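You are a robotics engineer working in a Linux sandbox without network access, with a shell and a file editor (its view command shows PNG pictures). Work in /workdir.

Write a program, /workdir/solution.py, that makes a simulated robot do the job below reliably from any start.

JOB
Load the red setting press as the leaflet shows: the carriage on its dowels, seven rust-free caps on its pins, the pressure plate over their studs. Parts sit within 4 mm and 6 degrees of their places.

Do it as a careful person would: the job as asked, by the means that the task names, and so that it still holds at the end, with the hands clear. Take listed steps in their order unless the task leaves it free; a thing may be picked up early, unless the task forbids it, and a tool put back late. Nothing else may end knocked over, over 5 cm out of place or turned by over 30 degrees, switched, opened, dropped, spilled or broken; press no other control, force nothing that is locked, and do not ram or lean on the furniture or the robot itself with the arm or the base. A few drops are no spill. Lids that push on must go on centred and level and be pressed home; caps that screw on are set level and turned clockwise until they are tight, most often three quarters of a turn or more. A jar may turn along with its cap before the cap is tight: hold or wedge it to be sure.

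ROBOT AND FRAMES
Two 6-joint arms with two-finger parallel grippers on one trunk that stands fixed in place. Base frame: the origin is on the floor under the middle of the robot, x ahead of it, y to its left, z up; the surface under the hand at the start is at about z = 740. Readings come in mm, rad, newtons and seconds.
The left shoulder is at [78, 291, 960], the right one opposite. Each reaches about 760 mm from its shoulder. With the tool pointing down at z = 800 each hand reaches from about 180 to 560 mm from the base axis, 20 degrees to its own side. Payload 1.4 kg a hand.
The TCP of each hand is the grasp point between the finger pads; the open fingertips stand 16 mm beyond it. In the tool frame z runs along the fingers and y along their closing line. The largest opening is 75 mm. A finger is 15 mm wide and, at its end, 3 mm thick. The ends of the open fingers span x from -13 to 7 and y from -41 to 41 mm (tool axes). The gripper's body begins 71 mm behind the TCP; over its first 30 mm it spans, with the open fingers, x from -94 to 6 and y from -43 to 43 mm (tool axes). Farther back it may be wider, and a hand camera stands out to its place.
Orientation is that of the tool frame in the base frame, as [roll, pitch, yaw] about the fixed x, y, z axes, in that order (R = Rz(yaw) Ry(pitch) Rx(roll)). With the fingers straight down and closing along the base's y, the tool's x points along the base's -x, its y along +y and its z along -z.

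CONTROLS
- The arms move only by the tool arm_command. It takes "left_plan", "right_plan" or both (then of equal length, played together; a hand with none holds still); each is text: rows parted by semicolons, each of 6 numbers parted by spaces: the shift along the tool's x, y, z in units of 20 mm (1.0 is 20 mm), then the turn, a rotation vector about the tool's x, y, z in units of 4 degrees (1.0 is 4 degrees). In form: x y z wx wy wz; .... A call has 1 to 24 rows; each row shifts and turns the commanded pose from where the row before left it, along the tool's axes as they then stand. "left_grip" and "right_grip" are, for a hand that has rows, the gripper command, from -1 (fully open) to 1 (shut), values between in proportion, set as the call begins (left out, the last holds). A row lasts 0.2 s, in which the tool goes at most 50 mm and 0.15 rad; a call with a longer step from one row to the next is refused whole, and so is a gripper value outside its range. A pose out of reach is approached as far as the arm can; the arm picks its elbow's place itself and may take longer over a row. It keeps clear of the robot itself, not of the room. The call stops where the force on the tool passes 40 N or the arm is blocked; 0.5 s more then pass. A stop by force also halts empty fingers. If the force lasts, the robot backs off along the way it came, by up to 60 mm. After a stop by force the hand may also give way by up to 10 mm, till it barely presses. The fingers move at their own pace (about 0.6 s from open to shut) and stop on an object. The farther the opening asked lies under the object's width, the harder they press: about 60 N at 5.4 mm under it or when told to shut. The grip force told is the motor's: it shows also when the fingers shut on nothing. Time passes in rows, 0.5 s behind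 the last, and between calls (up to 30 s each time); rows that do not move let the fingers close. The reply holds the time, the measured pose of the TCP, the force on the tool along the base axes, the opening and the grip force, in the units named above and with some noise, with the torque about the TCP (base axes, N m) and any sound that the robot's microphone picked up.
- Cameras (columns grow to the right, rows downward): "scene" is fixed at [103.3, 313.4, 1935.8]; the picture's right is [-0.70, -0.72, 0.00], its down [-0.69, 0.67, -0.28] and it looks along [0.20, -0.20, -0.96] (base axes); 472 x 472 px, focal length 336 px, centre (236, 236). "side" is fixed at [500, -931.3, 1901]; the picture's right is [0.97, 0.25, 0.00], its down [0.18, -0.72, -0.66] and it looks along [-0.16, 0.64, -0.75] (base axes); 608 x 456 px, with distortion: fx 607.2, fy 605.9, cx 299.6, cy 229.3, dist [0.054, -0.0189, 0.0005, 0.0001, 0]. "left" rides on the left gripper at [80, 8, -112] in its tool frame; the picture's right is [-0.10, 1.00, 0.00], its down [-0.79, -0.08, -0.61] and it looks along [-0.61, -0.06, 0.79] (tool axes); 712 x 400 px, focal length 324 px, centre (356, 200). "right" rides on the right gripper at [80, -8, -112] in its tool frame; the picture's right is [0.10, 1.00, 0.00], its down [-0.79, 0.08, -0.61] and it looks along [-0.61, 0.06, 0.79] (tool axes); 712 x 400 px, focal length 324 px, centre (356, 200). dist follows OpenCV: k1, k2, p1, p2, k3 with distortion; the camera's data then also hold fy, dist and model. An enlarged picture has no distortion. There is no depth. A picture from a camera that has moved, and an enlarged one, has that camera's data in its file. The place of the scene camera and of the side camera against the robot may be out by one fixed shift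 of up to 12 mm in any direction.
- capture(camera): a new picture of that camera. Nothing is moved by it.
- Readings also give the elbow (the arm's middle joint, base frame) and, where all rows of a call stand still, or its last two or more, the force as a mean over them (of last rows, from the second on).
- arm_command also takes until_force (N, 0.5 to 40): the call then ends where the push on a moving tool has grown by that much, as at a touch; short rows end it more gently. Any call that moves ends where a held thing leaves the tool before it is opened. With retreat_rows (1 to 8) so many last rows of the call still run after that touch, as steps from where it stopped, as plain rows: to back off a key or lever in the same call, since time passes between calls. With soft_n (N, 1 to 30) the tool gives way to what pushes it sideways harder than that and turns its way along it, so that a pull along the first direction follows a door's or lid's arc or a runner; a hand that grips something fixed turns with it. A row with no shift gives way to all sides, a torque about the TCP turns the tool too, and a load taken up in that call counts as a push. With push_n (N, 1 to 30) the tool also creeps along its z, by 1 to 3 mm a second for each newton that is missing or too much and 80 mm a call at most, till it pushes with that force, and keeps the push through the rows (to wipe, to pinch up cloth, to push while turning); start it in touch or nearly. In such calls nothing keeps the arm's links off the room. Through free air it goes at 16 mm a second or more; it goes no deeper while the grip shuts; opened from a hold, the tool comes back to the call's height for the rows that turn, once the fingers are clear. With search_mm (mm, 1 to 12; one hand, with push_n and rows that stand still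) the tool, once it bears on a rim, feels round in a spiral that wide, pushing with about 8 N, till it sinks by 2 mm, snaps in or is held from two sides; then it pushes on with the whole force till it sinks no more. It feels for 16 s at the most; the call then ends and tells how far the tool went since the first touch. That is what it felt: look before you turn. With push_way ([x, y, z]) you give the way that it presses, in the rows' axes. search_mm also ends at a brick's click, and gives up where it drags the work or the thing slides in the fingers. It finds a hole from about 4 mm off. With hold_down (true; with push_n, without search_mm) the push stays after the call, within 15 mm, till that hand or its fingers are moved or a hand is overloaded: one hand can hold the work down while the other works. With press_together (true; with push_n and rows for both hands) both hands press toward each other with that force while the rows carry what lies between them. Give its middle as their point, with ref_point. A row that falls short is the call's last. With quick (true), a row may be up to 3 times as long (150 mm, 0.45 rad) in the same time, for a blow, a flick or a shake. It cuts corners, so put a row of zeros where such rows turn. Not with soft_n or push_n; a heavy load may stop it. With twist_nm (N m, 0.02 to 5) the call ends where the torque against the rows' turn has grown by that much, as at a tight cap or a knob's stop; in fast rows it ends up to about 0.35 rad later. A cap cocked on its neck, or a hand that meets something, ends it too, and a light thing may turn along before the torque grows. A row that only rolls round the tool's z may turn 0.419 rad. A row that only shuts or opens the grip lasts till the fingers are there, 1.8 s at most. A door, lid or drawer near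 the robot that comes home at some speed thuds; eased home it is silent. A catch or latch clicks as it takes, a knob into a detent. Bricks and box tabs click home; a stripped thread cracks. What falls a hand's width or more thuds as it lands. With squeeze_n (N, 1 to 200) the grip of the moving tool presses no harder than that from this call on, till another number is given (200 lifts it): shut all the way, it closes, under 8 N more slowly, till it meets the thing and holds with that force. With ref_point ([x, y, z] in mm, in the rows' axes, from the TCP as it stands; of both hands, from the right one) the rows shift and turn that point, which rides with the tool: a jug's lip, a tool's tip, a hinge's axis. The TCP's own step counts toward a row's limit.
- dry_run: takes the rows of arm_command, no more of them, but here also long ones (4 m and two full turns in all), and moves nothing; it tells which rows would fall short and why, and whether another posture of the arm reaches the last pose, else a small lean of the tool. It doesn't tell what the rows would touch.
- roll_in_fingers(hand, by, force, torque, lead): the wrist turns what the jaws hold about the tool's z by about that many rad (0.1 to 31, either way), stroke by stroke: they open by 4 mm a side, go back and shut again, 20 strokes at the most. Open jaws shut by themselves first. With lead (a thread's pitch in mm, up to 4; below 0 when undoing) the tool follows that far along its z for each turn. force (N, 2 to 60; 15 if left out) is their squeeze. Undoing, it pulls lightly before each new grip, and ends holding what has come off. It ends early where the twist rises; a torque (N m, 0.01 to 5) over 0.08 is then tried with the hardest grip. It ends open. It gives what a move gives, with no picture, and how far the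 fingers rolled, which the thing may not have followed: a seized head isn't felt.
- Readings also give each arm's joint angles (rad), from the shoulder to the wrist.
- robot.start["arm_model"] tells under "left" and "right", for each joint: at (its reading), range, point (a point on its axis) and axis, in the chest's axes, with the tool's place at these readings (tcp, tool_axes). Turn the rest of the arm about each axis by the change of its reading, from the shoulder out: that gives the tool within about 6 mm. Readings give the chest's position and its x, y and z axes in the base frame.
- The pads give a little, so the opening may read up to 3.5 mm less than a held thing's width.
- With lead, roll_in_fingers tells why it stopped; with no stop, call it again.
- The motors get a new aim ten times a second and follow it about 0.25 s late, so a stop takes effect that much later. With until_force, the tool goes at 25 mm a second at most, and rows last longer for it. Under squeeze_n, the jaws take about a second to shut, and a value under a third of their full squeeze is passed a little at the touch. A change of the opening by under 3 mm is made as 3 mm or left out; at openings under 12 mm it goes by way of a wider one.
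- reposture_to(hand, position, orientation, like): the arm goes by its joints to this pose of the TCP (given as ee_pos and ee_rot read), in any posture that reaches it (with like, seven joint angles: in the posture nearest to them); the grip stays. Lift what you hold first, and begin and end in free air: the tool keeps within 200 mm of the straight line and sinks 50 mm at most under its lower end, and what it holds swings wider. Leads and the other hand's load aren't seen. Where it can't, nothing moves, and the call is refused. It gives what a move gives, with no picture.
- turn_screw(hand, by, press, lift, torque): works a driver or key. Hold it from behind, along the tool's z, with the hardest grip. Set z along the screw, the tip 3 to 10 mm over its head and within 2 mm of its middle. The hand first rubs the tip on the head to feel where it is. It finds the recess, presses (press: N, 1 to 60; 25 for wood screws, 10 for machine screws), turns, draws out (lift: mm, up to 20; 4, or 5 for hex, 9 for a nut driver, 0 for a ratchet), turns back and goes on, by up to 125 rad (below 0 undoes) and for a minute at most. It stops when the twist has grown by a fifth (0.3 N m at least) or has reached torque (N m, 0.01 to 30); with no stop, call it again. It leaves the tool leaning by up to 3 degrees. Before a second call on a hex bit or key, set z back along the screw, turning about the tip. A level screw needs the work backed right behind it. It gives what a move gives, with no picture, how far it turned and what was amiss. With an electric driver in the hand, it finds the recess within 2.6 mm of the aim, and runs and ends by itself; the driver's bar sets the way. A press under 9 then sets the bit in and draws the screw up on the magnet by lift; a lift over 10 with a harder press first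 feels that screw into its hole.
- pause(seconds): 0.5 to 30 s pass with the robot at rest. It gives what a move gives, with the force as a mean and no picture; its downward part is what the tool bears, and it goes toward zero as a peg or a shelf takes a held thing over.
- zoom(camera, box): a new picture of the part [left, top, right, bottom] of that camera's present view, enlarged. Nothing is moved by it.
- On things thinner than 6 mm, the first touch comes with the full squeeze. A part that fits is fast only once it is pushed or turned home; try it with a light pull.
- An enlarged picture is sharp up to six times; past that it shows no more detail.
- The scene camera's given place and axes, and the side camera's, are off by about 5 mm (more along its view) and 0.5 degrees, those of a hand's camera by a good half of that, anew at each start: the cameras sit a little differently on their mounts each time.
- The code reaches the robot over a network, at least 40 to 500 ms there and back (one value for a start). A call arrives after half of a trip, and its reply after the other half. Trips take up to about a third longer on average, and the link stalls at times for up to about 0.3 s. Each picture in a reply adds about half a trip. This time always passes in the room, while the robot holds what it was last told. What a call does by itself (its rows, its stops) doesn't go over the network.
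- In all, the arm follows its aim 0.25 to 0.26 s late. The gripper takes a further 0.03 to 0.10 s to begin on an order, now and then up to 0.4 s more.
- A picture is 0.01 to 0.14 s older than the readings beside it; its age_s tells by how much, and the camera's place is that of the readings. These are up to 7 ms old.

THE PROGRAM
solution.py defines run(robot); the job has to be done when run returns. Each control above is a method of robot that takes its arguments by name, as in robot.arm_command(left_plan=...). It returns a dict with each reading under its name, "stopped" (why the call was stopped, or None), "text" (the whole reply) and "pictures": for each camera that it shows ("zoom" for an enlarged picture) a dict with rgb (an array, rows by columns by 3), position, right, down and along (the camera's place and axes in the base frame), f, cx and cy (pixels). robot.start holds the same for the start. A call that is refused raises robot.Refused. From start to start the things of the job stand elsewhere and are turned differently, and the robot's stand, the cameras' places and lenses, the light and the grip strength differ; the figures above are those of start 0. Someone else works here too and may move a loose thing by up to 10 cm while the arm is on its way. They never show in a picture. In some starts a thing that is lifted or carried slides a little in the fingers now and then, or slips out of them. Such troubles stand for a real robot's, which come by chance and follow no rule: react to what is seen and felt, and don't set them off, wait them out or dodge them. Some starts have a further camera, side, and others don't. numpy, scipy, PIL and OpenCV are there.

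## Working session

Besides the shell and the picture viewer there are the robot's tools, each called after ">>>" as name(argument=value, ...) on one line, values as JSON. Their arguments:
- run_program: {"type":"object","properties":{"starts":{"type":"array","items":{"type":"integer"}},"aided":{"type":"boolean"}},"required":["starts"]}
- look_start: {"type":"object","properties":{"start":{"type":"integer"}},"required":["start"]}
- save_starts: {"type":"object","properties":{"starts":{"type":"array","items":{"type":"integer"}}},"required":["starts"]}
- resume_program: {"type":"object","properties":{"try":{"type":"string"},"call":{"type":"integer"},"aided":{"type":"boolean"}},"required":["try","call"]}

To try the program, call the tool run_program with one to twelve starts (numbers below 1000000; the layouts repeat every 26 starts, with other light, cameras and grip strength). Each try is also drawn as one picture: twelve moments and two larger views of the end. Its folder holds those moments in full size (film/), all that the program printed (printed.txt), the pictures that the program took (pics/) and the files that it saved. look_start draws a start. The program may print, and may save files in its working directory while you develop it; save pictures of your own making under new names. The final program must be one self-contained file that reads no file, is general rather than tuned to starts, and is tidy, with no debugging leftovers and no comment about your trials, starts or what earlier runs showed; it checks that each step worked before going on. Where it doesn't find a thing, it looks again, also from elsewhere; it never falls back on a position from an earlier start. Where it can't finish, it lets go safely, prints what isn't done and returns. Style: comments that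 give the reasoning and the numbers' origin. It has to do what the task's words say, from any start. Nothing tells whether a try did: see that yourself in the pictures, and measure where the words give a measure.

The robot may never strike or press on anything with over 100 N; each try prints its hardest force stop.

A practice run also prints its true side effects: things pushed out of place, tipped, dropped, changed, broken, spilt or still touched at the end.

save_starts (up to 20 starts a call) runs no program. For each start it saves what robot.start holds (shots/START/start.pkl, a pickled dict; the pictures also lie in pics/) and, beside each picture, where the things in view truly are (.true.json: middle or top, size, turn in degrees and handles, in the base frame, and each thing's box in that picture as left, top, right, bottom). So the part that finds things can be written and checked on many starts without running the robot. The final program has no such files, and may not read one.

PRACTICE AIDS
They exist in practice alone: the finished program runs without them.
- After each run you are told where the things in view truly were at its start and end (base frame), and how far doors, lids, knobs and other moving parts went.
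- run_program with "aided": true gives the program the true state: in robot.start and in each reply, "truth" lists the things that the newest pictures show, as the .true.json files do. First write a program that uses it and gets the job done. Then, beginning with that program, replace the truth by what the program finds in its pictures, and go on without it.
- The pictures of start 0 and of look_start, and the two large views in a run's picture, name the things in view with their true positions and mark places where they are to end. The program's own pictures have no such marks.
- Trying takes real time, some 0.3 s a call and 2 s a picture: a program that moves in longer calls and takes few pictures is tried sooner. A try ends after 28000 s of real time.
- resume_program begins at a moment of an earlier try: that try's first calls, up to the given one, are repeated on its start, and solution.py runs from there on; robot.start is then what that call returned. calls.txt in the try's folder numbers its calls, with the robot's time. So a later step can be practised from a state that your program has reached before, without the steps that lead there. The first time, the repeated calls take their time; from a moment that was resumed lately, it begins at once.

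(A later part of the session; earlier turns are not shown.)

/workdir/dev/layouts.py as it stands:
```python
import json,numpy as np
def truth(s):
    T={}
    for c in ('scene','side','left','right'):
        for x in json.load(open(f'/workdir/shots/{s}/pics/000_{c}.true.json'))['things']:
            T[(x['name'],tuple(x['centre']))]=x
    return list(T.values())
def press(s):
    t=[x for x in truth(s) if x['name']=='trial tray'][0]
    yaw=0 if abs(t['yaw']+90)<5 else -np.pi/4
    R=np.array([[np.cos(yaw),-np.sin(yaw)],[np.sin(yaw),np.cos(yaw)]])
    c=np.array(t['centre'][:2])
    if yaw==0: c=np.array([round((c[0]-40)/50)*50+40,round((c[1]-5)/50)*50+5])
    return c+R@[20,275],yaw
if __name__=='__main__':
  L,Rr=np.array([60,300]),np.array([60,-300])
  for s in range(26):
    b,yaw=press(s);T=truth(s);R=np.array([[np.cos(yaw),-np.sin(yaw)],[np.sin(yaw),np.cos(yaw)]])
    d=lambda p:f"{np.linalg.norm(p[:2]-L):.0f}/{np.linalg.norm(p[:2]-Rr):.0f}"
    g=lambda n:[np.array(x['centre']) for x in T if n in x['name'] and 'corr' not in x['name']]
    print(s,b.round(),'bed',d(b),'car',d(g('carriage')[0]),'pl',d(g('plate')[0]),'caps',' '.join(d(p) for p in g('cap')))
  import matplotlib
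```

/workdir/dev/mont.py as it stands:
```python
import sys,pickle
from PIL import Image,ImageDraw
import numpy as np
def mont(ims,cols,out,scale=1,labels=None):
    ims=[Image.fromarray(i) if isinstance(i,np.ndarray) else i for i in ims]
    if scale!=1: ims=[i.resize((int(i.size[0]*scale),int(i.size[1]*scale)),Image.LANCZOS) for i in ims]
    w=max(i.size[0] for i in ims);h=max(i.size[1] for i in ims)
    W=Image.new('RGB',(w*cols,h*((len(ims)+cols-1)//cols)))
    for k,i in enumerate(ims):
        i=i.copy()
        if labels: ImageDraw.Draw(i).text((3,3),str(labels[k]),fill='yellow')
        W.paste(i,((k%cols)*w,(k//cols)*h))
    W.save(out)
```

```bash
cd /workdir; sed -n 1,270p src/i_job.py
```

```text
# ======================================================================================
# Getting about and looking round.
# ======================================================================================
PARKED = 135 * DEG        # swung back this far, an arm neither hides the table nor is in the other's way


def in_sight(C, points, blockers):
    """Which points a hand's camera at the pose C shows; its picture spans 1.1 by 0.62 times the depth each way."""
    Q = apply(inv(C), points)
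    return (np.abs(Q[:, :2]) < Q[:, 2:] * (1.05, 0.58)).all(1) & unhidden(Q, blockers)


class Scout:
    def __init__(self, robot):
        self.world, self.active, self.calibrated = World(robot), None, []

    def balls(self, arm):
        balls = hand_balls(arm.gap)
        return np.vstack([balls, placed([arm.load.T], arm.load.balls)[0]]) if arm.load else balls

    def approach(self, arm, T, **options):
        stopped = arm.go(T, **options)
        if stopped:
            raise Trouble(f"the hand was stopped ({stopped})")

    def rise(self, arm, by):
        self.approach(arm, shifted(arm.tool(), by * UP), within=3.0)

    def travel(self, arm, T):
        """Goes to T above all loose things, since any of them may have been moved meanwhile."""
        balls = placed([arm.tool()], self.balls(arm))[0]
        low = TABLE + LOOSE_TOP + 10 - (balls[:, 2] - balls[:, 3]).min()
        if low > 5:
            self.rise(arm, low)
        way = find_way(arm, self.world.room(arm, cover=True), self.balls(arm), arm.tool(), T)
        if way is None:
            raise Trouble("there is no free way")
        stopped = arm.follow(way, pace=30.0)
        if stopped:
            raise Trouble(f"the arm was stopped on its way ({stopped})")
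        self.approach(arm, T, within=2.0)

    def drawn_in(self, arm, azimuth=None):
        """So high and so near to its base, the hand can swing all round; without an azimuth it is parked."""
        azimuth = PARKED * np.sign(ARM_BASE[arm.hand][1]) if azimuth is None else azimuth
        return from_polar(arm, (azimuth, 240, 1000), tool_axes(0, 10 * DEG))

    def swing(self, arm, azimuth=None):
        first = self.drawn_in(arm, polar(arm, arm.tool())[0][0])
        stopped = arm.follow(sweep(arm, arm.tool(), first) + sweep(arm, first, self.drawn_in(arm, azimuth)), pace=40.0)
        if stopped:
            raise Trouble(f"the arm was stopped on its way ({stopped})")

    def begin(self):
        """Clears the fixed cameras' view, then finds the press and what stands round it."""
        world = self.world
        for arm in world.arms:
            self.swing(arm)
        if not any(world.find_press(world.capture(name), name) for name in world.cameras):
            for arm in world.arms:
                for azimuth in (-45, 0, 45):
                    if not world.press:
                        self.swing(arm, azimuth * DEG)
                        world.find_press(arm.picture())
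                self.swing(arm)
        if not world.press:
            raise Trouble("the press is not to be seen")
        for name in world.cameras:
            if any(world.lacks(kind) for kind in KINDS):
                world.survey(name)

    def use(self, arm):
        """Only one arm is out at a time."""
        if self.active and self.active is not arm:
            self.travel(self.active, self.drawn_in(self.active))
        self.active = arm
        if arm and arm not in self.calibrated:
            self.calibrate(arm)

    def calibrate(self, arm):
        """The fingers tell where the camera sits on the hand, and the press tells the joints' errors."""
        belief, press, sightings = self.world.belief, self.world.press, 0
        azimuth = polar(arm, press.world())[0][0]
        for radius, swing, tilt in ((290, 0, 25), (330, 0.25, 5), (260, -0.15, 15), (310, 0.1, 35)):
            swing *= np.sign(azimuth)
            self.travel(arm, from_polar(arm, (azimuth - swing, radius, 1000), tool_axes(2 * swing, tilt * DEG)))
            picture = arm.picture()
            outline = fit(picture, gripper_shape(round(arm.gap, 1)), *belief.predict(arm.camera, arm.fingers), [])
            if outline and outline.score > MATCH:
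                belief.measure(arm.camera, arm.fingers, outline)
            sightings += press in self.world.observe(picture)
            if sightings == 2:
                self.calibrated.append(arm)
                return
        raise Trouble(f"the {arm.hand} hand's camera does not show the press")

    def look(self, arm, wanted=None):
        """Measures what the hand's camera shows, and keeps an eye out for what is missing."""
        picture = arm.picture()
        seen = self.world.observe(picture)
        self.world.seek([picture], wanted)
        return seen

    def viewpoints(self, arm, points, but=None):
        """Free tool poses from which the hand's camera sees the points, best first."""
        middle, poses, costs = points.mean(0), [], []
        azimuth = polar(arm, pose(middle))[0][0]
        for distance, tilt, swing in itertools.product((210, 250, 300, 370, 450), range(-25, 51, 15),
                                                       range(-100, 101, 20)):
            R = tool_axes(azimuth + swing * DEG, tilt * DEG)
            # 22 degrees ahead of the tool's z lies the part of the picture that the fingers leave free.
            sight = R @ (-math.sin(22 * DEG), 0, math.cos(22 * DEG))
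            T = pose(middle - distance * sight - R @ arm.camera.T[:3, 3], R)
            if slack(arm, T) > 0.08:
                poses.append(T)
                costs.append(distance / 100 + abs(swing) / 80 + abs(tilt - 15) / 40)
        if not poses:
            return []
        room, ranked = clearance(arm, self.world.room(arm, cover=True), poses, self.balls(arm)), []
        for T, cost, free in zip(poses, costs, room):
            if free > 14:
                C = T @ arm.camera.T
                ranked.append((cost + 6 * (1 - in_sight(C, points, self.world.blockers(C, but, False)).mean()), T))
        return [T for _, T in sorted(ranked, key=lambda r: r[0])]

    def inspect(self, arm, thing):
        """Has a hand's camera measure a thing from close by, from up to three sides."""
        self.use(arm)
        views = self.viewpoints(arm, thing.points()[::5], thing)
        for _ in range(3):
            if not views or thing not in self.world.things:
                break
            first = views[0]
            views = [T for T in views if np.linalg.norm(((T - first) @ arm.camera.T)[:3, 3]) > 90]
            with contextlib.suppress(Trouble):
                self.travel(arm, first)
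                if thing in self.look(arm):
                    return True
        return False

    def trace(self):
        """Looks round where things have vanished, since what is not known cannot be kept clear of."""
        world = self.world
        while world.lost and self.active:
            kind, colour, place = world.lost.pop()
            for T in self.viewpoints(self.active, place + ring_points((0, 0), [(110, 30)]))[:1] * world.lacks(kind):
                self.travel(self.active, T)
                self.look(self.active, (kind, colour))

    def find(self, kind, colour):
        """The loose things of a kind and colour.  If none is known, the fixed cameras look again,
        then the hands go over the table, first where the scene camera cannot see."""
        world = self.world
        self.trace()
        for name in world.cameras:
            if not world.loose(kind, colour):
                self.use(None)
                world.survey(name, (kind, colour))
        places = world.free(kind, world.table(25.0)) + 30 * UP
        C = world.cameras["scene"].world()
        reach = np.array([np.linalg.norm(places[:, :2] - base[:2], axis=1) for base in ARM_BASE.values()])
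        urgency = 1000 * ~unhidden(apply(inv(C), places), world.blockers(C)) - reach.min(0)
        left = reach.min(0) < 800
        while not world.loose(kind, colour) and left.any():
            i = np.flatnonzero(left)[urgency[left].argmax()]
            arm, apart = world.arms[reach[:, i].argmin()], np.linalg.norm(places - places[i], axis=1)
            views = self.viewpoints(arm, places[left & (apart < 90)])
            left &= apart > (30 if views else 90)
            for T in views[:1]:
                with contextlib.suppress(Trouble):        # with no way to this view, a neighbour's will do
                    self.use(arm)
                    self.travel(arm, T)
                    self.look(arm, (kind, colour))
                    # A place is done when it has been seen from near, with room round it for a whole thing.
                    C = arm.camera.world()
                    Q = apply(inv(C), places)
                    left &= ~(unhidden(Q, world.blockers(C)) & (np.abs(Q[:, :2]) < Q[:, 2:] * (0.85, 0.45)).all(1)
                              & (Q[:, 2] < 400))
        return world.loose(kind, colour)


# ======================================================================================
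# The job.
# ======================================================================================
class Seat:
    """Where a thing is to go: a pose on another thing, how far above it their parts begin to overlap,
    and from how high it has to come straight down."""

    def __init__(self, base, T, depth=0.0, lift=LIFT):
        self.base, self.T, self.depth, self.lift, self.thing = base, T, depth, lift, None

    def world(self):
        return self.base.world() @ self.T

    def moved(self, X):
        return Seat(self.base, self.T @ X)

    def bears(self, thing):
        """The job allows 4 mm and 6 degrees; a quarter of that is left for the error of measuring."""
        X = inv(self.world()) @ thing.world()
        yaw = 0 if thing.kind == "cap" else wrap(yaw_of(X), 2 * math.pi / SYMMETRY[thing.kind])
        return (np.linalg.norm(X[:2, 3]) < 3 and abs(X[2, 3]) < 3
                and max(lean_of(X), abs(yaw)) < 4.5 * DEG)


Plan = collections.namedtuple("Plan", "cost arm holds hold goal")


class Job(Scout):
    # ---------------------------------------------------------------- planning a transfer
    def plan(self, thing, seat):
        """The arm and the hold to take a thing with, and where to: its seat, or a free spot from which another
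        hold or the other arm gets it there.  A fallen cap may first have to be laid where it can be stood up."""
        ends, arms, start = HOLDS[thing.kind], self.world.arms, thing.world()
        rooms = [self.world.room(arm, thing) for arm in arms]
        costs = lambda holds, T, lift=LIFT: np.array([holds.at(arm, room, T, lift) for arm, room in zip(arms, rooms)])
        takes, plans = {}, [Plan(np.inf, None, None, None, None)]
        for holds in [ends] * (lean_of(start) < 95 * DEG) + SIDE_HOLDS * thing.fallen():
            take = costs(holds, start) + holds.cost
            for arm, T in thing.tried:
                # A hold that has failed, and those within 25 degrees of it, give way to others.
                alike = ((start @ holds.poses)[:, :3, :3] * T[:3, :3]).sum((1, 2)) > 1 + 2 * math.cos(25 * DEG)
                take[arms.index(arm)] += 6 * alike.reshape(holds.size)
            if np.isfinite(take).any():
                takes[holds] = take
        takes = dict(sorted(takes.items(), key=lambda item: (item[0] is not ends, item[1].min()))[:3])

        def consider(goal, there, onward):
            """there: the end holds' costs at the goal; onward: what is left to pay from there."""
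            for holds in takes if np.isfinite(onward) else ():
                if holds is ends or goal is not seat:
                    total = takes[holds] + holds.any_turn(there if holds is ends else costs(holds, goal.world()))
                    i, j = divmod(int(total.argmin()), len(holds.poses))
                    plans.append(Plan(total.min() + onward, arms[i], holds, holds.poses[j], goal))

        best = lambda: min(plans, key=lambda plan: plan.cost)
        leave = ends.any_turn(costs(ends, seat.world(), seat.lift))
        consider(seat, leave, 0)
        for spot in self.spots(thing) if takes and best().cost > 14 else ():
            there, detour = costs(ends, spot.world()), 5 + np.linalg.norm((spot.world() - start)[:3, 3]) / 200
            for k in range(36 // SYMMETRY[thing.kind]):
                rolled = np.roll(there, -k, -1)
                onward = (rolled + ends.cost + leave).min() + detour
                consider(spot.moved(flat(0, 0, 0, HEADINGS[k])), rolled, onward)
            for Z in LYING[::3] if thing.fallen() and best().cost > onward + 20 else ():
                lying = costs(ends, spot.world() @ Z)
                consider(spot.moved(Z), lying, (lying + ends.cost + ends.any_turn(there)).min() + onward + 15)
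        return best()

    def spots(self, thing):
        """Free spots on the table, well apart: the nearest, and those in easy reach of both arms, or of one."""
        world, half = self.world, 40.0 if thing.fallen() else KINDS[thing.kind].half
        places, C = world.table(15.0), world.cameras["scene"].world()
        # Where the scene camera cannot see, there may stand something that is not known.
        fixed = [(shape, X, 0.0) for shape, X, _ in world.blockers(C)
                 if shape in (SHAPES["press"], SHAPES["trunk"])]
        blind = places[~unhidden(apply(inv(C), places + 40 * UP), fixed)]
        others = Room([(t.shape, t.world()) for t in world.things if t is not thing and not t.arm]
                      + [(SHAPES["trunk"], flat(0, 0, -60))])
        inside = (np.abs(apply(inv(world.press.world()), places)[:, :2] - (-18, 52)) < np.array([198, 588]) - half)
        places = places[inside.all(1) & (others.each(places + 4 * UP, half) > 22)
                        & (cdist(places, blind).min(1, initial=np.inf) > half + 15)]
        spots, (left, right) = [], ARM_BASE.values()
        for centres, easy in ([([thing.middle()], 0)] + [([left, right], 380)] * 4
                              + [([base], easy) for base in (left, right) for easy in (260, 400, 520)]):
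            if len(places):
                best = places[np.abs(cdist(places[:, :2], np.array(centres)[:, :2]) - easy).max(1).argmin()]
                spots.append(Seat(world.press, inv(world.press.world()) @ flat(*best)))
```

```bash
cd /workdir; sed -n 270,520p src/i_job.py; cat dev/x_debug.py
```

```text
                spots.append(Seat(world.press, inv(world.press.world()) @ flat(*best)))
                places = places[np.linalg.norm(places - best, axis=1) > 60]
        return spots

    def best_turn(self, arm, seat, count):
        """The cost and the turn, of so many, that suit best for setting down the load as it is held now."""
        turns = np.array(turned(np.arange(count) * 360 / count))
        cost = pose_costs(arm, self.world.room(arm), seat.world() @ turns @ inv(arm.load.T), arm.holds.balls,
                          seat.lift, leeway=1.0)
        return cost.min(), turns[cost.argmin()]

    # ---------------------------------------------------------------- taking
    def descend(self, arm, thing, hold, balls):
        """Brings the tool to a pose in a thing's frame from above, aiming anew from each picture."""
        goal = lambda rise: shifted(thing.world() @ hold, rise * UP)
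        there, tips = placed([goal(0)], balls)[0], apply(goal(0), (6, 0, 16))[2]
        over = thing.points()[:, 2].max() + 8 - tips
        entry = max(TABLE + LOOSE_TOP + 10 - (there[:, 2] - there[:, 3]).min(), over + 4)
        self.travel(arm, goal(entry))
        seen = False
        for rise in [entry] + [over] * bool(over < entry - 20) + [0.0]:
            if rise == 0 and not seen:
                raise Trouble(f"the {thing.kind} does not show before the fingers")
            self.approach(arm, goal(rise), within=2.0, until_force=TOUCH)
            seen |= thing in self.look(arm)
            if thing not in self.world.things:
                raise Trouble(f"the {thing.kind} is not where it was")
            if clearance(arm, self.world.room(arm, thing), [goal(0)], balls)[0] < -1:
                raise Trouble(f"something has come too near to the {thing.kind}")
            self.approach(arm, goal(rise), within=1.5 if rise else 1.0)

    def take(self, arm, thing, holds, hold):
        arm.open(holds.opening)
        self.descend(arm, thing, hold, holds.balls)
        if arm.open(0) or not holds.gripped(arm.gap):
            arm.open(min(OPEN, max(holds.opening, arm.gap + 9)))
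            raise Trouble(f"the fingers did not close on the {thing.kind} as they should")
        T = inv(arm.tool()) @ thing.world()
        T[1, 3] -= apply(T, apply(hold, PINCH))[1]        # the fingers centre it
        thing.put(T, sigma(1.5, 1.5, 1.5, 1.5), arm)
        arm.load, arm.holds, thing.seated = thing, holds, False
        arm.loosen(0.0)

    def check_load(self, arm):
        """Measures how the load sits in the fingers, where it may have slid."""
        thing = arm.load
        thing.doubt(sigma(0.3, 0.3, 0.3, 0.3))
        if not arm.holds.gripped(arm.gap):
            raise Trouble(f"the {thing.kind} has slipped out")
        if thing not in self.look(arm):
            raise Trouble(f"the {thing.kind} does not show in the fingers")

    def draw_near(self, plate):
        """A plate that no hold reaches is hooked by a hole and slid over the table to where one does."""
        world, holds = self.world, HOLDS["plate"]
        rooms = {arm: world.room(arm, plate) for arm in world.arms}
        arm = max(world.arms, key=lambda arm: best_hook(arm, rooms[arm], plate.world())[0])
        if not self.inspect(arm, plate):
            raise Trouble("the plate is not where it was")
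        rooms = {arm: world.room(arm, plate) for arm in world.arms}
        free, hook = best_hook(arm, rooms[arm], plate.world())
        pulls = list(slides(arm, rooms[arm], plate.world(), hook)) if free > 0 else []
        if not pulls:
            raise Trouble("the plate is out of reach")
        # The slide is not exact, so it goes to where there are many good holds.
        merits = [sum(np.exp(-(holds.at(a, rooms[a], P) + holds.cost) / 5).sum() for a in rooms) for _, P in pulls]
        end, P = pulls[int(np.argmax(merits))]
        pull = (end - hook)[:3, 3]
        arm.open(0)
        self.descend(arm, plate, inv(plate.world()) @ hook, HOOK)
        plate.T = P
        world.forget(plate)
        arm.follow([shifted(arm.tool(), pull)], pace=5.0, until_force=25)
        arm.follow([shifted(arm.tool(), -5 * unit(pull))])       # off the hole's wall
        self.rise(arm, LIFT)

    # ---------------------------------------------------------------- setting down
    def lower(self, arm, seat, goal):
        """Lowers the load to 1.5 mm over its seat, aiming anew from each picture; False if it catches."""
        for rise in [seat.depth + 6] + [10.0] * (seat.depth > 30) + [1.5]:
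            if arm.go(goal(rise), within=2.0, until_force=TOUCH):
                return False
            for _ in range(3):
                self.check_load(arm)
                miss = offset(arm.tool(), goal(rise))
                if rise < seat.depth and np.linalg.norm(miss * (1, 1, 0.5, 40, 40, 40)) > 4:
                    return False        # it has been pushed round in the fingers
                # The dowels and the studs leave 2 mm of play; the pins' cones guide a cap.
                if arm.go(goal(rise), within=0.55 if seat.depth and rise < 30 else 1.5):
                    return False
                if np.linalg.norm(miss[:2]) < 1.5:
                    break
        return True

    def set_down(self, arm, seat):
        thing = arm.load
        for attempt in range(3):
            cost, Z = self.best_turn(arm, seat, SYMMETRY[thing.kind])
            if not np.isfinite(cost):
                raise Trouble(f"the {thing.kind} cannot be set down there as it is held")
            goal = lambda rise: shifted(seat.world() @ Z @ inv(thing.T), rise * UP)
            self.travel(arm, goal(seat.lift))
            self.check_load(arm)
            if np.linalg.norm(offset(arm.tool(), goal(seat.lift))[:3]) > 5 and attempt < 2:
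                continue        # it has slid, so the hand's room has to be checked again
            if self.lower(arm, seat, goal):
                return self.release(arm, seat)
            if seat.depth and attempt:
                # Aiming by sight has failed before: feel for the way in, with a light push.
                arm.wait(push_n=8, search_mm=4, push_way=[float(v) for v in -arm.tool()[2, :3]])
            self.check_load(arm)
            if seat.bears(thing):
                return self.release(arm, seat)
            self.rise(arm, (goal(seat.lift) - arm.tool())[2, 3])
        raise Trouble(f"the {thing.kind} does not go onto its seat")

    def release(self, arm, seat):
        thing, T = arm.load, arm.load.world()
        arm.open(arm.holds.opening)
        thing.put(T if seat.depth or lean_of(T) > 25 * DEG else flat(*T[:2, 3], TABLE, yaw_of(T)),
                  thing.spread(1.5, 1.5, 1.5, 1))
        arm.load, seat.thing, thing.seated, thing.tried = None, thing, seat.depth > 0, []
        arm.loosen(0.0)
        self.look(arm)
        self.rise(arm, thing.points()[:, 2].max() + 25 - apply(arm.tool(), (6, 0, 16))[2])

    def let_go(self, seat=None):
        """Empties the hand after a failed step.  What it still holds is stood on a free spot, by touch."""
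        arm = self.active
        if not (arm and arm.load):
            return
        thing, T = arm.load, arm.load.world()
        arm.open(0)
        if arm.gap < 5:
            arm.load = None
            if seat and np.linalg.norm((T - seat.world())[:2, 3]) < 12:
                # Lost right over its seat, it has most likely dropped onto it; that is looked at first.
                thing.put(flat(*seat.world()[:3, 3], yaw_of(T)), thing.spread(2, 2, 2, 2))
                seat.thing, thing.seated = thing, True
            else:
                self.world.forget(thing)
            return
        spots = [spot.moved(Z) for spot in self.spots(thing) for Z in turned([0]) + LYING[::3] * thing.fallen()]
        options = [(*self.best_turn(arm, spot, 36), spot) for spot in spots]
        cost, Z, spot = min(options, key=lambda option: option[0], default=(np.inf, None, None))
        if not np.isfinite(cost):
            raise Trouble(f"there is no spot to put the {thing.kind} down")
        goal = lambda rise: shifted(spot.world() @ Z @ inv(thing.T), rise * UP)
        self.travel(arm, goal(LIFT))
        self.look(arm)
        arm.follow([goal(-4)], pace=5.0, until_force=TOUCH)
        self.release(arm, spot)

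    # ---------------------------------------------------------------- the steps
    def bring(self, things, seat):
        """Takes the handiest of these things to its seat, or a step nearer to it."""
        thing, plan = min(((thing, self.plan(thing, seat)) for thing in things),
                          key=lambda pair: pair[1].cost + 30 * max(0, SURE - pair[0].score))
        colour = thing.colour()
        if not self.inspect(plan.arm or min(self.world.arms, key=lambda arm: polar(arm, thing.world())[0][1]), thing):
            if thing in self.world.things and not thing.seated:
                self.world.forget(thing)
            raise Trouble(f"the {thing.kind} is not where it was")
        if thing.colour() != colour:
            raise Trouble("from close by the cap has another colour")
        _, arm, holds, hold, goal = self.plan(thing, seat)
        if not arm:
            if thing.kind != "plate" or thing.seated:
                thing.set_aside = not thing.seated        # it may be a false find, so others are sought
                raise Trouble(f"there is no hold for the {thing.kind}")
            return self.draw_near(thing)
        thing.tried.append((arm, thing.world() @ hold))
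        self.use(arm)
        self.take(arm, thing, holds, hold)
        seat.thing = None
        self.rise(arm, LIFT)
        self.check_load(arm)
        self.set_down(arm, goal)

    def fill(self, seat, kind, colour=None):
        """Puts a thing on a seat and sees that it sits there; whatever fails is looked at and tried anew."""
        reason = f"the {kind} does not sit right"
        for _ in range(16):
            try:
                self.let_go(seat)
                if seat.thing and not self.inspect(self.active, seat.thing):
                    self.world.forget(seat.thing)
                    seat.thing = None
                if seat.thing and seat.bears(seat.thing):
                    return
                things = [seat.thing] if seat.thing else self.find(kind, colour)
                if not things:
                    reason = f"no such {kind} is to be seen within reach"
                    break
                self.bring(things, seat)
            except Trouble as trouble:
                reason = str(trouble)
        raise Trouble(reason)

    def load_press(self, todo):
        """The leaflet's steps in their order; each is struck off todo when it is done."""
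        self.begin()
        bed = Seat(self.world.press, pose((0, 0, BED)), DOWEL_TOP - BED)
        self.fill(bed, "carriage")
        todo.pop(0)
        carriage, pins = bed.thing, {}
        for pin, colour in CAPS:
            # From 92 mm up, a cap passes over those that are seated.
            pins[pin] = Seat(carriage, pose((*PINS[pin], COLLAR)), PIN_TOP - COLLAR, 92.0)
            self.fill(pins[pin], "cap", colour)
            todo.pop(0)
        for pin, colour in CAPS:
            if pins[pin].thing.missed or not pins[pin].bears(pins[pin].thing):
                self.fill(pins[pin], "cap", colour)
        # The caps have play on their pins, so the plate is aimed at their studs as they stand.
        ring = np.array(PINS[1:])
        studs = np.array([apply(inv(carriage.world()) @ pins[pin].thing.world(), CAP_TOP * UP) for pin in range(1, 7)])
        yaw = (ring[:, 0] * studs[:, 1] - ring[:, 1] * studs[:, 0]).sum() / (ring ** 2).sum()
        self.fill(Seat(carriage, flat(*studs.mean(0)[:2], COLLAR + CAP_SHOULDER, yaw), CAP_TOP - CAP_SHOULDER, 40.0),
                  "plate")
        todo.pop(0)


# The leaflet: blue in the middle, then olive on the front pin and every other one, then bright between them.
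CAPS = [(0, "blue"), (1, "olive"), (5, "olive"), (3, "olive"), (6, "bright"), (2, "bright"), (4, "bright")]


def run(robot):
    job = Job(robot)
    todo = ["the carriage"] + [f"the {colour} cap of pin {pin}" for pin, colour in CAPS] + ["the pressure plate"]
    try:
        job.load_press(todo)
    except (Trouble, robot.Refused) as trouble:
        print(f"Stopped: {trouble}. Not in place: {', '.join(todo)}.")
    try:
        job.let_go()
        job.use(None)
    except (Trouble, robot.Refused) as trouble:
        print(f"The {job.active.hand} hand is not parked: {trouble}.")
    if not todo:
        print("The press is loaded.")

# ---- debug layer
import pickle,time,traceback,sys
np.set_printoptions(precision=1,suppress=True,linewidth=200)
LOG=open('log.txt','w');DBG=dict(ba=[],n=0,calls=0,truth=None,clock=0,pics=[])
def log(*a): print(f"[{DBG['calls']}]",*a,file=LOG,flush=True)
def nm(t): return (t.colour() or t.kind)[:5]+str(int(t.index[0])//6)
def _wrap(cls,name,before=None,after=None):
    f=getattr(cls,name)
    def g(self,*a,**k):
        if before: before(self,*a,**k)
        r=f(self,*a,**k)
        if after: after(self,r,*a,**k)
        return r
    setattr(cls,name,g)
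_fit=fit;FITS=[]
def fit(picture,shape,X,spread,blockers,hints=()):
    o=_fit(picture,shape,X,spread,blockers,hints);FITS.append((shape,o,X));return o
def _obs(self,r,picture):
    seen=r;missed=[t for t in DBG["before"] if t not in self.things];DBG['n']+=1
    cam=picture.camera.arm.hand if picture.camera.arm else 'fixed'
    bad=[(o,sh) for sh,o,X in FITS if o and not any(t.shape is sh and np.linalg.norm((k.X-X)[:3,3])<25 for t,k in seen.items())]
    if cam!='fixed' or missed:
        log(f"  pic{DBG['n']} {cam}",' '.join(f"{nm(t)}:{o.score:.2f}/{o.share:.1f}/{o.surprise:.0f}" for t,o in seen.items()),'| no:',' '.join(f"{[k for k,v in SHAPES.items() if v is sh][0][:3]}:{o.score:.2f}/{o.share:.1f}/{o.surprise:.0f}" for o,sh in bad),'MISSED' if missed else '',*map(nm,missed))
    DBG['pics'].append((DBG['n'],cam,cv2.imencode('.jpg',picture.rgb[...,::-1],[1,93])[1],[o.u.astype(np.float32) for o in seen.values()],[o.u.astype(np.float32) for o,_ in bad]))
    DBG.setdefault('ba',[]).append((DBG['n'],picture.f,picture.centre,picture.camera.world(),[(t.kind,t.colour(),bool(t.arm),t.seated,o.X,o.score) for t,o in seen.items()],[(a.hand,a.tool(),a.gap) for a in self.arms],[(t.kind,t.world()) for t in self.things]))
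_wrap(World,'observe',lambda s,*a:(FITS.clear(),DBG.update(before=list(s.things))),_obs)
def rel(w,t): X=inv(w.press.world())@t.world(); return f"{X[:3,3]} yaw {yaw_of(X)/DEG:.1f} lean {lean_of(X)/DEG:.1f}"
_wrap(World,'add',None,lambda s,t,*a,**k:s.press and log('  found',nm(t),f'{t.score:.2f}',rel(s,t)))
def _cmd(self,r,rows,**o):
    ld=offset(self.read(),self.aim);n=np.linalg.norm(ld*(1,1,1,250,250,250));DBG.setdefault('lead',[]).append(n)
    if n>16: log('    LEAD',ld[:3],ld[3:]/DEG,self.q/DEG)
    if r or any('grip' in k for k in o) or np.abs(self.force).max()>9: log(f"    {self.hand} rows {len(rows)} {o} F {self.force} gap {self.gap}",r or '')
_wrap(Arm,'command',None,_cmd)
def _go(self,r,T,*a,**k):
    d=offset(self.tool(),T)
    if r or np.linalg.norm(d[:2])>1.2*k.get('within',1): log('    go left',d[:3],d[3:]/DEG,'F',self.force)
_wrap(Arm,'go',None,_go)
def tru(t):
    if not DBG['truth']: return ''
    x=min(DBG['truth'],key=lambda x:np.linalg.norm(t.middle()-x['centre']));return f"TRUE {x['name'][:6]} {x['centre']} y{x['yaw']} t{x['tilt']}"
def hd(T): return f"tilt {math.degrees(math.atan2(-T[2,0],-T[2,2])):.0f} head {math.degrees(math.atan2(-T[0,1],T[1,1])):.0f}"
def _plan(s,r,t,seat,*a): log('plan',nm(t),rel(s.world,t),f'cost {r[0]:.1f}',*([r.arm.hand,(f'SIDE{SIDE_HOLDS.index(r.holds)}' if r.holds in SIDE_HOLDS else ''),hd(t.world()@r.hold),'direct' if r.goal is seat else f'relay {r.goal.T[:2,3]} lean {lean_of(r.goal.T)/DEG:.0f}'] if r.arm else []))
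_wrap(Job,'plan',None,_plan)
def _cl(s,r,a):
    d=offset(DBG['held'],a.load.T)
    if np.linalg.norm(d[:3]+np.cross(d[3:],PINCH-a.load.T[:3,3]))>1.5 or np.linalg.norm(d[3:])>2*DEG: log('  SLID',nm(a.load),d[:3]+np.cross(d[3:],PINCH-a.load.T[:3,3]),d[3:]/DEG,'gap',a.gap)
_wrap(Job,'check_load',lambda s,a:DBG.update(held=a.load.T),_cl)
_wrap(Job,'take',lambda s,a,t,*x:log('take',nm(t)))
_wrap(Job,'draw_near',lambda s,t:log('DRAW',nm(t)))
_wrap(Job,'lower',None,lambda s,r,*a:r or log('CAUGHT'))
def _sd(s,a,seat,*x): DBG['t']=a.load;log('set_down',nm(a.load))
def _sd2(s,r,a,seat,*x):
    X=inv(seat.world())@DBG['t'].world();log('  set',X[:3,3],f"yaw {yaw_of(X)/DEG:.1f} lean {lean_of(X)/DEG:.1f}",hd(a.tool()))
_wrap(Job,'set_down',_sd,_sd2)
_wrap(Scout,'inspect',None,lambda s,r,a,t,*x:log('inspected',nm(t),r,rel(s.world,t),tru(t)))
_ti=Trouble.__init__
def state(w): return dict(things=[(t.kind,t.T,t.arm and t.arm.hand,t.seated,t.votes,t.score) for t in w.things],arms=[(a.q,a.error,a.gap,a.camera.T) for a in w.arms],cams={k:c.T for k,c in w.cameras.items()},way=DBG.get('way'))
_fw=find_way
def find_way(arm,room,balls,A,B,*a,**k): DBG['way']=(arm.hand,balls,A,B);return _fw(arm,room,balls,A,B,*a,**k)
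_wrap(World,'__init__',lambda s,*a:DBG.update(w=s))
def _t(self,*a): log('TROUBLE',*a);pickle.dump(state(DBG['w']),open(f"state{DBG['calls']}.pkl",'wb'));_ti(self,*a)
Trouble.__init__=_t
_run=run
class Spy:
    def __init__(s,r): s.r=r;s.start=r.start;s.Refused=r.Refused
    def __getattr__(s,n):
        f=getattr(s.r,n)
        def g(**k):
            DBG['calls']+=1;r=f(**k)
            if n=='arm_command' and 'sound' in r['text'].lower(): log('    SOUND',[l for l in r['text'].split('\n') if 'sound' in l.lower()])
            if 'truth' in r and r['truth']: DBG['truth']=r['truth']
            return r
        return g
def run(robot):
    t=time.time()
    try: _run(Spy(robot))
    except Exception: tb=traceback.format_exc();log(tb);print(tb[-400:])
    pickle.dump(DBG['pics'],open('pics.pkl','wb'));pickle.dump(DBG['ba'],open('ba.pkl','wb'));log('lead pct',np.percentile(DBG.get('lead',[0]),[50,90,99,100]));import resource;print('MB',resource.getrusage(0).ru_maxrss//1024,'real',round(time.time()-t),'cpu',round(time.process_time()))
```

```bash
cd /workdir; cat dev/s.sh; ls runs | tail -12; grep -n "TROUBLE\|plan \|found\|MISSED\|inspected" runs/031_start361/log.txt | sed -n 1,200p | cut -c1-190 | tail -90
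```

```text
#!/bin/bash
# brief log of the latest run of a start
d=$(ls -d /workdir/runs/*_start$1 | tail -1); grep -v '^  \|^Trace' $d/log.txt | grep "${2:-LEAD\|lead pct\|SLID\|DRAW\|CAUGHT\|MISSED\|TROUBLE\|  set \|SOUND\|relay\|go left\|rows.*[a-z]$}" | cut -c1-${3:-200}
029_start348
029_start350
029_start352
030_start339
031_start353
031_start354
031_start356
031_start357
031_start358
031_start359
031_start360
031_start361
185:[360] plan brigh24 [-155.9  -46.1   -0.1] yaw -1.1 lean 0.0 cost 1.2 left  tilt 5 head -10 direct
187:[363] inspected brigh24 True [-155.5  -45.6    0. ] yaw -1.1 lean 0.0 TRUE bright [201.0, 35.0, 779.0] y57.0 t0
188:[363] plan brigh24 [-155.5  -45.6    0. ] yaw -1.1 lean 0.0 cost 1.2 left  tilt 5 head -10 direct
191:[367]   pic119 left press12:0.86/0.3/1 carri14:0.95/0.1/1 brigh19:0.89/0.2/0 rusty20:0.88/0.3/0 olive22:0.89/0.3/1 | no: cap:0.45/1.0/1 MISSED brigh24
192:[367] TROUBLE the cap is not where it was
194:[370]   found brigh25 0.77 [-155.9  -46.    -0.1] yaw -1.1 lean 0.0
195:[370] plan brigh25 [-155.9  -46.    -0.1] yaw -1.1 lean 0.0 cost 1.2 left  tilt 5 head -10 direct
197:[372] inspected brigh25 True [-155.5  -45.5    0.1] yaw -1.1 lean 0.0 TRUE bright [201.0, 35.0, 779.0] y57.0 t0
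198:[372] plan brigh25 [-155.5  -45.5    0.1] yaw -1.1 lean 0.0 cost 1.2 left  tilt 5 head -10 direct
201:[376]   pic122 left press12:0.86/0.3/1 carri14:0.96/0.1/1 brigh19:0.90/0.2/0 rusty20:0.87/0.3/0 olive22:0.87/0.3/1 | no: cap:0.44/1.0/1 MISSED brigh25
202:[376] TROUBLE the cap is not where it was
204:[380]   found brigh26 0.75 [-155.9  -46.    -0.1] yaw -1.1 lean 0.0
205:[380] plan brigh26 [-155.9  -46.    -0.1] yaw -1.1 lean 0.0 cost 1.2 left  tilt 5 head -10 direct
207:[383] inspected brigh26 True [-155.5  -45.5    0. ] yaw -1.1 lean 0.0 TRUE bright [201.0, 35.0, 779.0] y57.0 t0
208:[383] plan brigh26 [-155.5  -45.5    0. ] yaw -1.1 lean 0.0 cost 1.2 left  tilt 5 head -10 direct
211:[386]   pic125 left press12:0.86/0.3/1 carri14:0.95/0.1/1 brigh19:0.89/0.2/0 rusty20:0.88/0.3/0 olive22:0.86/0.3/1 | no: cap:0.45/1.0/0 MISSED brigh26
212:[386] TROUBLE the cap is not where it was
214:[389]   found brigh27 0.82 [-155.9  -46.    -0.1] yaw -1.1 lean 0.0
215:[389] plan brigh27 [-155.9  -46.    -0.1] yaw -1.1 lean 0.0 cost 1.2 left  tilt 5 head -10 direct
217:[391] inspected brigh27 True [-155.5  -45.5    0. ] yaw -1.1 lean 0.0 TRUE bright [201.0, 35.0, 779.0] y57.0 t0
218:[391] plan brigh27 [-155.5  -45.5    0. ] yaw -1.1 lean 0.0 cost 1.2 left  tilt 5 head -10 direct
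221:[395]   pic128 left press12:0.86/0.3/1 carri14:0.95/0.1/1 brigh19:0.90/0.2/0 rusty20:0.87/0.3/0 olive22:0.90/0.3/1 | no: cap:0.43/1.0/0 MISSED brigh27
222:[395] TROUBLE the cap is not where it was
224:[398]   found brigh28 0.76 [-155.9  -46.    -0.1] yaw -1.1 lean 0.0
225:[398] plan brigh28 [-155.9  -46.    -0.1] yaw -1.1 lean 0.0 cost 1.2 left  tilt 5 head -10 direct
227:[400] inspected brigh28 True [-155.5  -45.5    0. ] yaw -1.1 lean 0.0 TRUE bright [201.0, 35.0, 779.0] y57.0 t0
228:[400] plan brigh28 [-155.5  -45.5    0. ] yaw -1.1 lean 0.0 cost 1.2 left  tilt 5 head -10 direct
231:[404]   pic131 left press12:0.86/0.3/1 carri14:0.95/0.1/1 brigh19:0.89/0.2/0 rusty20:0.86/0.3/0 olive22:0.87/0.3/1 | no: cap:0.45/1.0/0 MISSED brigh28
232:[404] TROUBLE the cap is not where it was
234:[407]   found brigh29 0.74 [-156.   -45.9   -0.1] yaw -1.1 lean 0.0
235:[407] plan brigh29 [-156.   -45.9   -0.1] yaw -1.1 lean 0.0 cost 1.2 left  tilt 5 head -10 direct
237:[409] inspected brigh29 True [-155.6  -45.5    0. ] yaw -1.1 lean 0.0 TRUE bright [201.0, 35.0, 779.0] y57.0 t0
238:[409] plan brigh29 [-155.6  -45.5    0. ] yaw -1.1 lean 0.0 cost 1.2 left  tilt 5 head -10 direct
241:[413]   pic134 left press12:0.86/0.3/1 carri14:0.95/0.1/1 brigh19:0.89/0.2/0 rusty20:0.88/0.3/0 olive22:0.89/0.3/1 | no: cap:0.44/1.0/0 MISSED brigh29
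242:[413] TROUBLE the cap is not where it was
244:[416]   found brigh30 0.74 [-156.   -46.    -0.1] yaw -1.1 lean 0.0
245:[416] plan brigh30 [-156.   -46.    -0.1] yaw -1.1 lean 0.0 cost 1.2 left  tilt 5 head -10 direct
247:[418] inspected brigh30 True [-155.6  -45.4    0.1] yaw -1.1 lean 0.0 TRUE bright [201.0, 35.0, 779.0] y57.0 t0
248:[418] plan brigh30 [-155.6  -45.4    0.1] yaw -1.1 lean 0.0 cost 1.2 left  tilt 5 head -10 direct
251:[422]   pic137 left press12:0.86/0.3/2 carri14:0.95/0.1/1 brigh19:0.90/0.2/0 rusty20:0.87/0.3/0 olive22:0.89/0.2/0 | no: cap:0.42/1.0/1 MISSED brigh30
252:[422] TROUBLE the cap is not where it was
254:[426]   found brigh31 0.81 [-155.8  -45.9   -0.1] yaw -1.1 lean 0.0
255:[426] plan brigh31 [-155.8  -45.9   -0.1] yaw -1.1 lean 0.0 cost 1.2 left  tilt 5 head -10 direct
257:[429] inspected brigh31 True [-155.5  -45.5    0.1] yaw -1.1 lean 0.0 TRUE bright [201.0, 35.0, 779.0] y57.0 t0
258:[429] plan brigh31 [-155.5  -45.5    0.1] yaw -1.1 lean 0.0 cost 1.2 left  tilt 5 head -10 direct
261:[432]   pic140 left press12:0.86/0.3/1 carri14:0.95/0.1/1 rusty20:0.84/0.2/0 olive22:0.88/0.3/1 | no: cap:0.44/1.0/1 MISSED brigh31
262:[432] TROUBLE the cap is not where it was
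264:[435]   found brigh32 0.74 [-155.9  -46.    -0.1] yaw -1.1 lean 0.0
265:[435] plan brigh32 [-155.9  -46.    -0.1] yaw -1.1 lean 0.0 cost 1.2 left  tilt 5 head -10 direct
267:[438] inspected brigh32 True [-155.5  -45.6    0. ] yaw -1.1 lean 0.0 TRUE bright [201.0, 35.0, 779.0] y57.0 t0
268:[438] plan brigh32 [-155.5  -45.6    0. ] yaw -1.1 lean 0.0 cost 1.2 left  tilt 5 head -10 direct
271:[442]   pic143 left press12:0.86/0.3/2 carri14:0.95/0.1/1 brigh19:0.89/0.2/0 rusty20:0.88/0.4/0 olive22:0.92/0.3/0 | no: cap:0.46/1.0/1 MISSED brigh32
272:[442] TROUBLE the cap is not where it was
274:[445]   found brigh33 0.81 [-155.9  -45.8   -0.1] yaw -1.1 lean 0.0
275:[445] plan brigh33 [-155.9  -45.8   -0.1] yaw -1.1 lean 0.0 cost 1.2 left  tilt 5 head -10 direct
277:[447] inspected brigh33 True [-155.7  -45.5   -0. ] yaw -1.1 lean 0.0 TRUE bright [201.0, 35.0, 779.0] y57.0 t0
278:[447] plan brigh33 [-155.7  -45.5   -0. ] yaw -1.1 lean 0.0 cost 1.2 left  tilt 5 head -10 direct
281:[451]   pic146 left press12:0.86/0.3/1 carri14:0.95/0.1/1 brigh19:0.90/0.2/0 rusty20:0.88/0.3/0 olive22:0.91/0.3/0 | no: cap:0.45/1.0/0 MISSED brigh33
282:[451] TROUBLE the cap is not where it was
284:[454]   found brigh34 0.79 [-156.   -45.9   -0.1] yaw -1.1 lean 0.0
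285:[454] plan brigh34 [-156.   -45.9   -0.1] yaw -1.1 lean 0.0 cost 1.2 left  tilt 5 head -10 direct
287:[456] inspected brigh34 True [-155.5  -45.4    0. ] yaw -1.1 lean 0.0 TRUE bright [201.0, 35.0, 779.0] y57.0 t0
288:[456] plan brigh34 [-155.5  -45.4    0. ] yaw -1.1 lean 0.0 cost 1.2 left  tilt 5 head -10 direct
291:[459]   pic149 left press12:0.86/0.3/2 carri14:0.95/0.1/1 brigh19:0.89/0.2/0 rusty20:0.81/0.2/0 olive22:0.90/0.2/1 | no: cap:0.45/0.9/1 MISSED brigh34
292:[459] TROUBLE the cap is not where it was
294:[462]   found brigh35 0.73 [-155.9  -46.    -0.1] yaw -1.1 lean 0.0
295:[462] plan brigh35 [-155.9  -46.    -0.1] yaw -1.1 lean 0.0 cost 1.2 left  tilt 5 head -10 direct
297:[464] inspected brigh35 True [-155.5  -45.5    0.1] yaw -1.1 lean 0.0 TRUE bright [201.0, 35.0, 779.0] y57.0 t0
298:[464] plan brigh35 [-155.5  -45.5    0.1] yaw -1.1 lean 0.0 cost 1.2 left  tilt 5 head -10 direct
301:[468]   pic152 left press12:0.86/0.3/1 carri14:0.95/0.1/1 brigh19:0.89/0.2/0 rusty20:0.85/0.3/0 olive22:0.90/0.2/1 | no: cap:0.45/1.0/1 MISSED brigh35
302:[468] TROUBLE the cap is not where it was
304:[471]   found brigh36 0.76 [-155.9  -45.9   -0. ] yaw -1.1 lean 0.0
305:[471] plan brigh36 [-155.9  -45.9   -0. ] yaw -1.1 lean 0.0 cost 1.2 left  tilt 5 head -10 direct
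307:[473] inspected brigh36 True [-155.6  -45.5    0.1] yaw -1.1 lean 0.0 TRUE bright [201.0, 35.0, 779.0] y57.0 t0
308:[473] plan brigh36 [-155.6  -45.5    0.1] yaw -1.1 lean 0.0 cost 1.2 left  tilt 5 head -10 direct
311:[477]   pic155 left press12:0.86/0.3/1 carri14:0.95/0.1/1 brigh19:0.90/0.2/0 rusty20:0.88/0.3/0 olive22:0.91/0.2/0 | no: cap:0.44/1.0/1 MISSED brigh36
312:[477] TROUBLE the cap is not where it was
314:[480]   found brigh37 0.79 [-155.9  -46.    -0.1] yaw -1.1 lean 0.0
315:[480] plan brigh37 [-155.9  -46.    -0.1] yaw -1.1 lean 0.0 cost 1.2 left  tilt 5 head -10 direct
317:[482] inspected brigh37 True [-155.5  -45.5    0. ] yaw -1.1 lean 0.0 TRUE bright [201.0, 35.0, 779.0] y57.0 t0
318:[482] plan brigh37 [-155.5  -45.5    0. ] yaw -1.1 lean 0.0 cost 1.2 left  tilt 5 head -10 direct
321:[485]   pic158 left press12:0.86/0.3/1 carri14:0.95/0.1/1 brigh19:0.89/0.2/0 rusty20:0.82/0.2/0 olive22:0.91/0.2/0 | no: cap:0.42/1.0/1 MISSED brigh37
322:[485] TROUBLE the cap is not where it was
324:[488]   found brigh38 0.73 [-155.9  -45.9   -0.1] yaw -1.1 lean 0.0
325:[488] plan brigh38 [-155.9  -45.9   -0.1] yaw -1.1 lean 0.0 cost 1.2 left  tilt 5 head -10 direct
327:[490] inspected brigh38 True [-155.6  -45.5    0.1] yaw -1.1 lean 0.0 TRUE bright [201.0, 35.0, 779.0] y57.0 t0
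328:[490] plan brigh38 [-155.6  -45.5    0.1] yaw -1.1 lean 0.0 cost 1.2 left  tilt 5 head -10 direct
331:[494]   pic161 left press12:0.86/0.3/1 carri14:0.95/0.1/1 brigh19:0.90/0.2/0 rusty20:0.88/0.3/0 olive22:0.89/0.2/0 | no: cap:0.43/1.0/0 MISSED brigh38
332:[494] TROUBLE the cap is not where it was
333:[494] TROUBLE the cap is not where it was
```

```bash
cd /workdir; cat dev/t_plan.py; cat dev/env.py; cat dev/pics.py
```

```text
exec(open('/workdir/dev/env.py').read())
def make(s):
    class R: start=pickle.load(open(f'/workdir/shots/{s}/start.pkl','rb'))
    j=Job(R);w=j.world;T=truth(s);b,yaw=press(s)
    if yaw: b={7:np.array([404,-318]),17:np.array([468,-233])}[s]
    else: b=b+[-5,0]
    w.press=Thing(w.belief,'press',flat(*b,740,yaw));w.things.append(w.press);seen=set()
    for x in T:
        k=x['name'].split()[-1]
        if k in KINDS and (k,x['centre'][0]//4,x['centre'][1]//4) not in seen and not any(t.kind==k and np.linalg.norm(t.T[:2,3]-x['centre'][:2])<5 for t in w.things):
            t=Thing(w.belief,k,flat(*x['centre'][:2],x['foot_top_z'][0],(x['yaw']+90)*DEG));t.score=.9
            if k=='cap': t.votes={x['name'].split()[0].replace('corroded','rusty'):1}
            w.things.append(t)
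    return j
def tl(T): return math.degrees(math.atan2(-T[2,0],-T[2,2]))
def sim(s):
    j=make(s);w=j.world;out=[];t0=time.time()
    def do(kind,col,seat):
        txt=''
        for _ in range(3):
            th=[t for t in w.things if t.kind==kind and t.colour()==col and not t.seated]
            if not th: out.append('none');return
            P=[j.plan(t,seat) for t in th];i=int(np.argmin([p[0] for p in P]));c,a,H,G,goal=P[i];t=th[i]
            if a: txt+=f"{a.hand[0].upper()}{tl(t.T@G):.0f}:{c:.0f}"+('' if goal is seat else '>')
            if not np.isfinite(c): txt='INF'+str(apply(inv(w.press.T),t.T[:3,3])[:2].round().astype(int).tolist());goal=seat
            t.T=goal.world()
            if goal is seat: t.seated=True;out.append(txt);return t
    car=do('carriage',None,Seat(w.press,pose((0,0,BED)),18,LIFT))
    for col,pins in (("blue", (0,)), ("olive", (1, 5, 3)), ("bright", (6, 2, 4))):
        for p in pins: do('cap',col,Seat(car,pose((*PINS[p],COLLAR)),46,92.))
    do('plate',None,Seat(car,pose((0,0,COLLAR+CAP_SHOULDER)),15,40.))
    print(s,' '.join(out),f'{time.time()-t0:.0f}s',flush=True)
if __name__=='__main__':
    for s in map(int,sys.argv[1:]): sim(s)
import sys,pickle,glob,time,json
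for f in sorted(glob.glob('/workdir/src/[a-z]_*.py'))+['/workdir/dev/mont.py','/workdir/dev/layouts.py']:
    exec(compile(open(f).read().split("if __name__")[0],f,'exec'))
np.set_printoptions(precision=2,suppress=True,linewidth=170)
def draw(pic,outlines,scale=1):
    im=cv2.resize(pic.rgb,None,fx=scale,fy=scale,interpolation=cv2.INTER_CUBIC)
    for o in outlines:
        if o is None: continue
        for p in o.u: cv2.circle(im,(int((p[0]*scale-.5)*16),int((p[1]*scale-.5)*16)),11,(0,255,0),-1,cv2.LINE_AA,4)
    return im

def load_state(f):
    st=pickle.load(open(f,'rb'))
    class R: start=pickle.load(open('/workdir/shots/0/start.pkl','rb'))
    j=Job(R);w=j.world;arms={a.hand:a for a in w.arms}
    for a,(q,e,g,c) in zip(w.arms,st['arms']): a.q,a.error,a.gap,a.camera.T=q,e,g,c
    for k,T,h,se,v,sc in st['things']:
        t=Thing(w.belief,k,T);t.seated,t.votes,t.score=se,v,sc;w.things.append(t)
        if h: t.arm=arms[h];arms[h].load=t
        if k=='press': w.press=t
    return j,st

class Cam:
    def __init__(s,C): s.C=C;s.arm=None
    def world(s): return s.C
def run_dir(s): return sorted(glob.glob(f'/workdir/runs/*_start{s}'))[-1] if '_' not in str(s) else '/workdir/runs/'+s
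def load_run(s):
    d=run_dir(s);return {p[0]:p for p in pickle.load(open(d+'/pics.pkl','rb'))},{b[0]:b for b in pickle.load(open(d+'/ba.pkl','rb'))}
def get_pic(P,B,n):
    return Picture(dict(rgb=cv2.imdecode(P[n][2],1)[...,::-1],f=B[n][1],cx=B[n][2][0],cy=B[n][2][1]),Cam(B[n][3]))
def crop(pic,u,S=470,step=2):
    c=(u.min(0)+u.max(0))/2;h=np.ptp(u,axis=0).max()/2+8;s=S/(2*h)
    M=np.array([[s,0,S/2-s*(c[0]-.5)-.5],[0,s,S/2-s*(c[1]-.5)-.5]]);im=cv2.warpAffine(pic.rgb,M,(S,S),flags=cv2.INTER_CUBIC)
    im=(255*(im/255)**.7).astype(np.uint8)
    for p in ((u-c)*s+S/2-.5)[::step]: cv2.circle(im,(int(p[0]*16),int(p[1]*16)),16,(255,0,0),-1,cv2.LINE_AA,4)
    return im
import sys,pickle,glob,cv2,numpy as np
exec(open('/workdir/dev/mont.py').read())
d=sorted(glob.glob(f'/workdir/runs/*_start{sys.argv[1]}'))[-1] if '_' not in sys.argv[1] else '/workdir/runs/'+sys.argv[1]
P={p[0]:p for p in pickle.load(open(d+'/pics.pkl','rb'))};ims=[];raw='raw' in sys.argv
ns=[int(a) for a in sys.argv[2:] if a.isdigit()]
for n in ns:
    _,cam,j,good,bad=P[n];im=cv2.imdecode(j,1)[...,::-1].copy()
    for us,c in(() if raw else((good,(0,255,0)),(bad,(255,0,255)))):
        for u in us:
            for p in u[::2]: cv2.circle(im,(int((p[0]-.5)*16),int((p[1]-.5)*16)),10,c,-1,cv2.LINE_AA,4)
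    ims.append(im)
mont(ims,min(2,len(ims)),'/tmp/a.png',1,ns)
```

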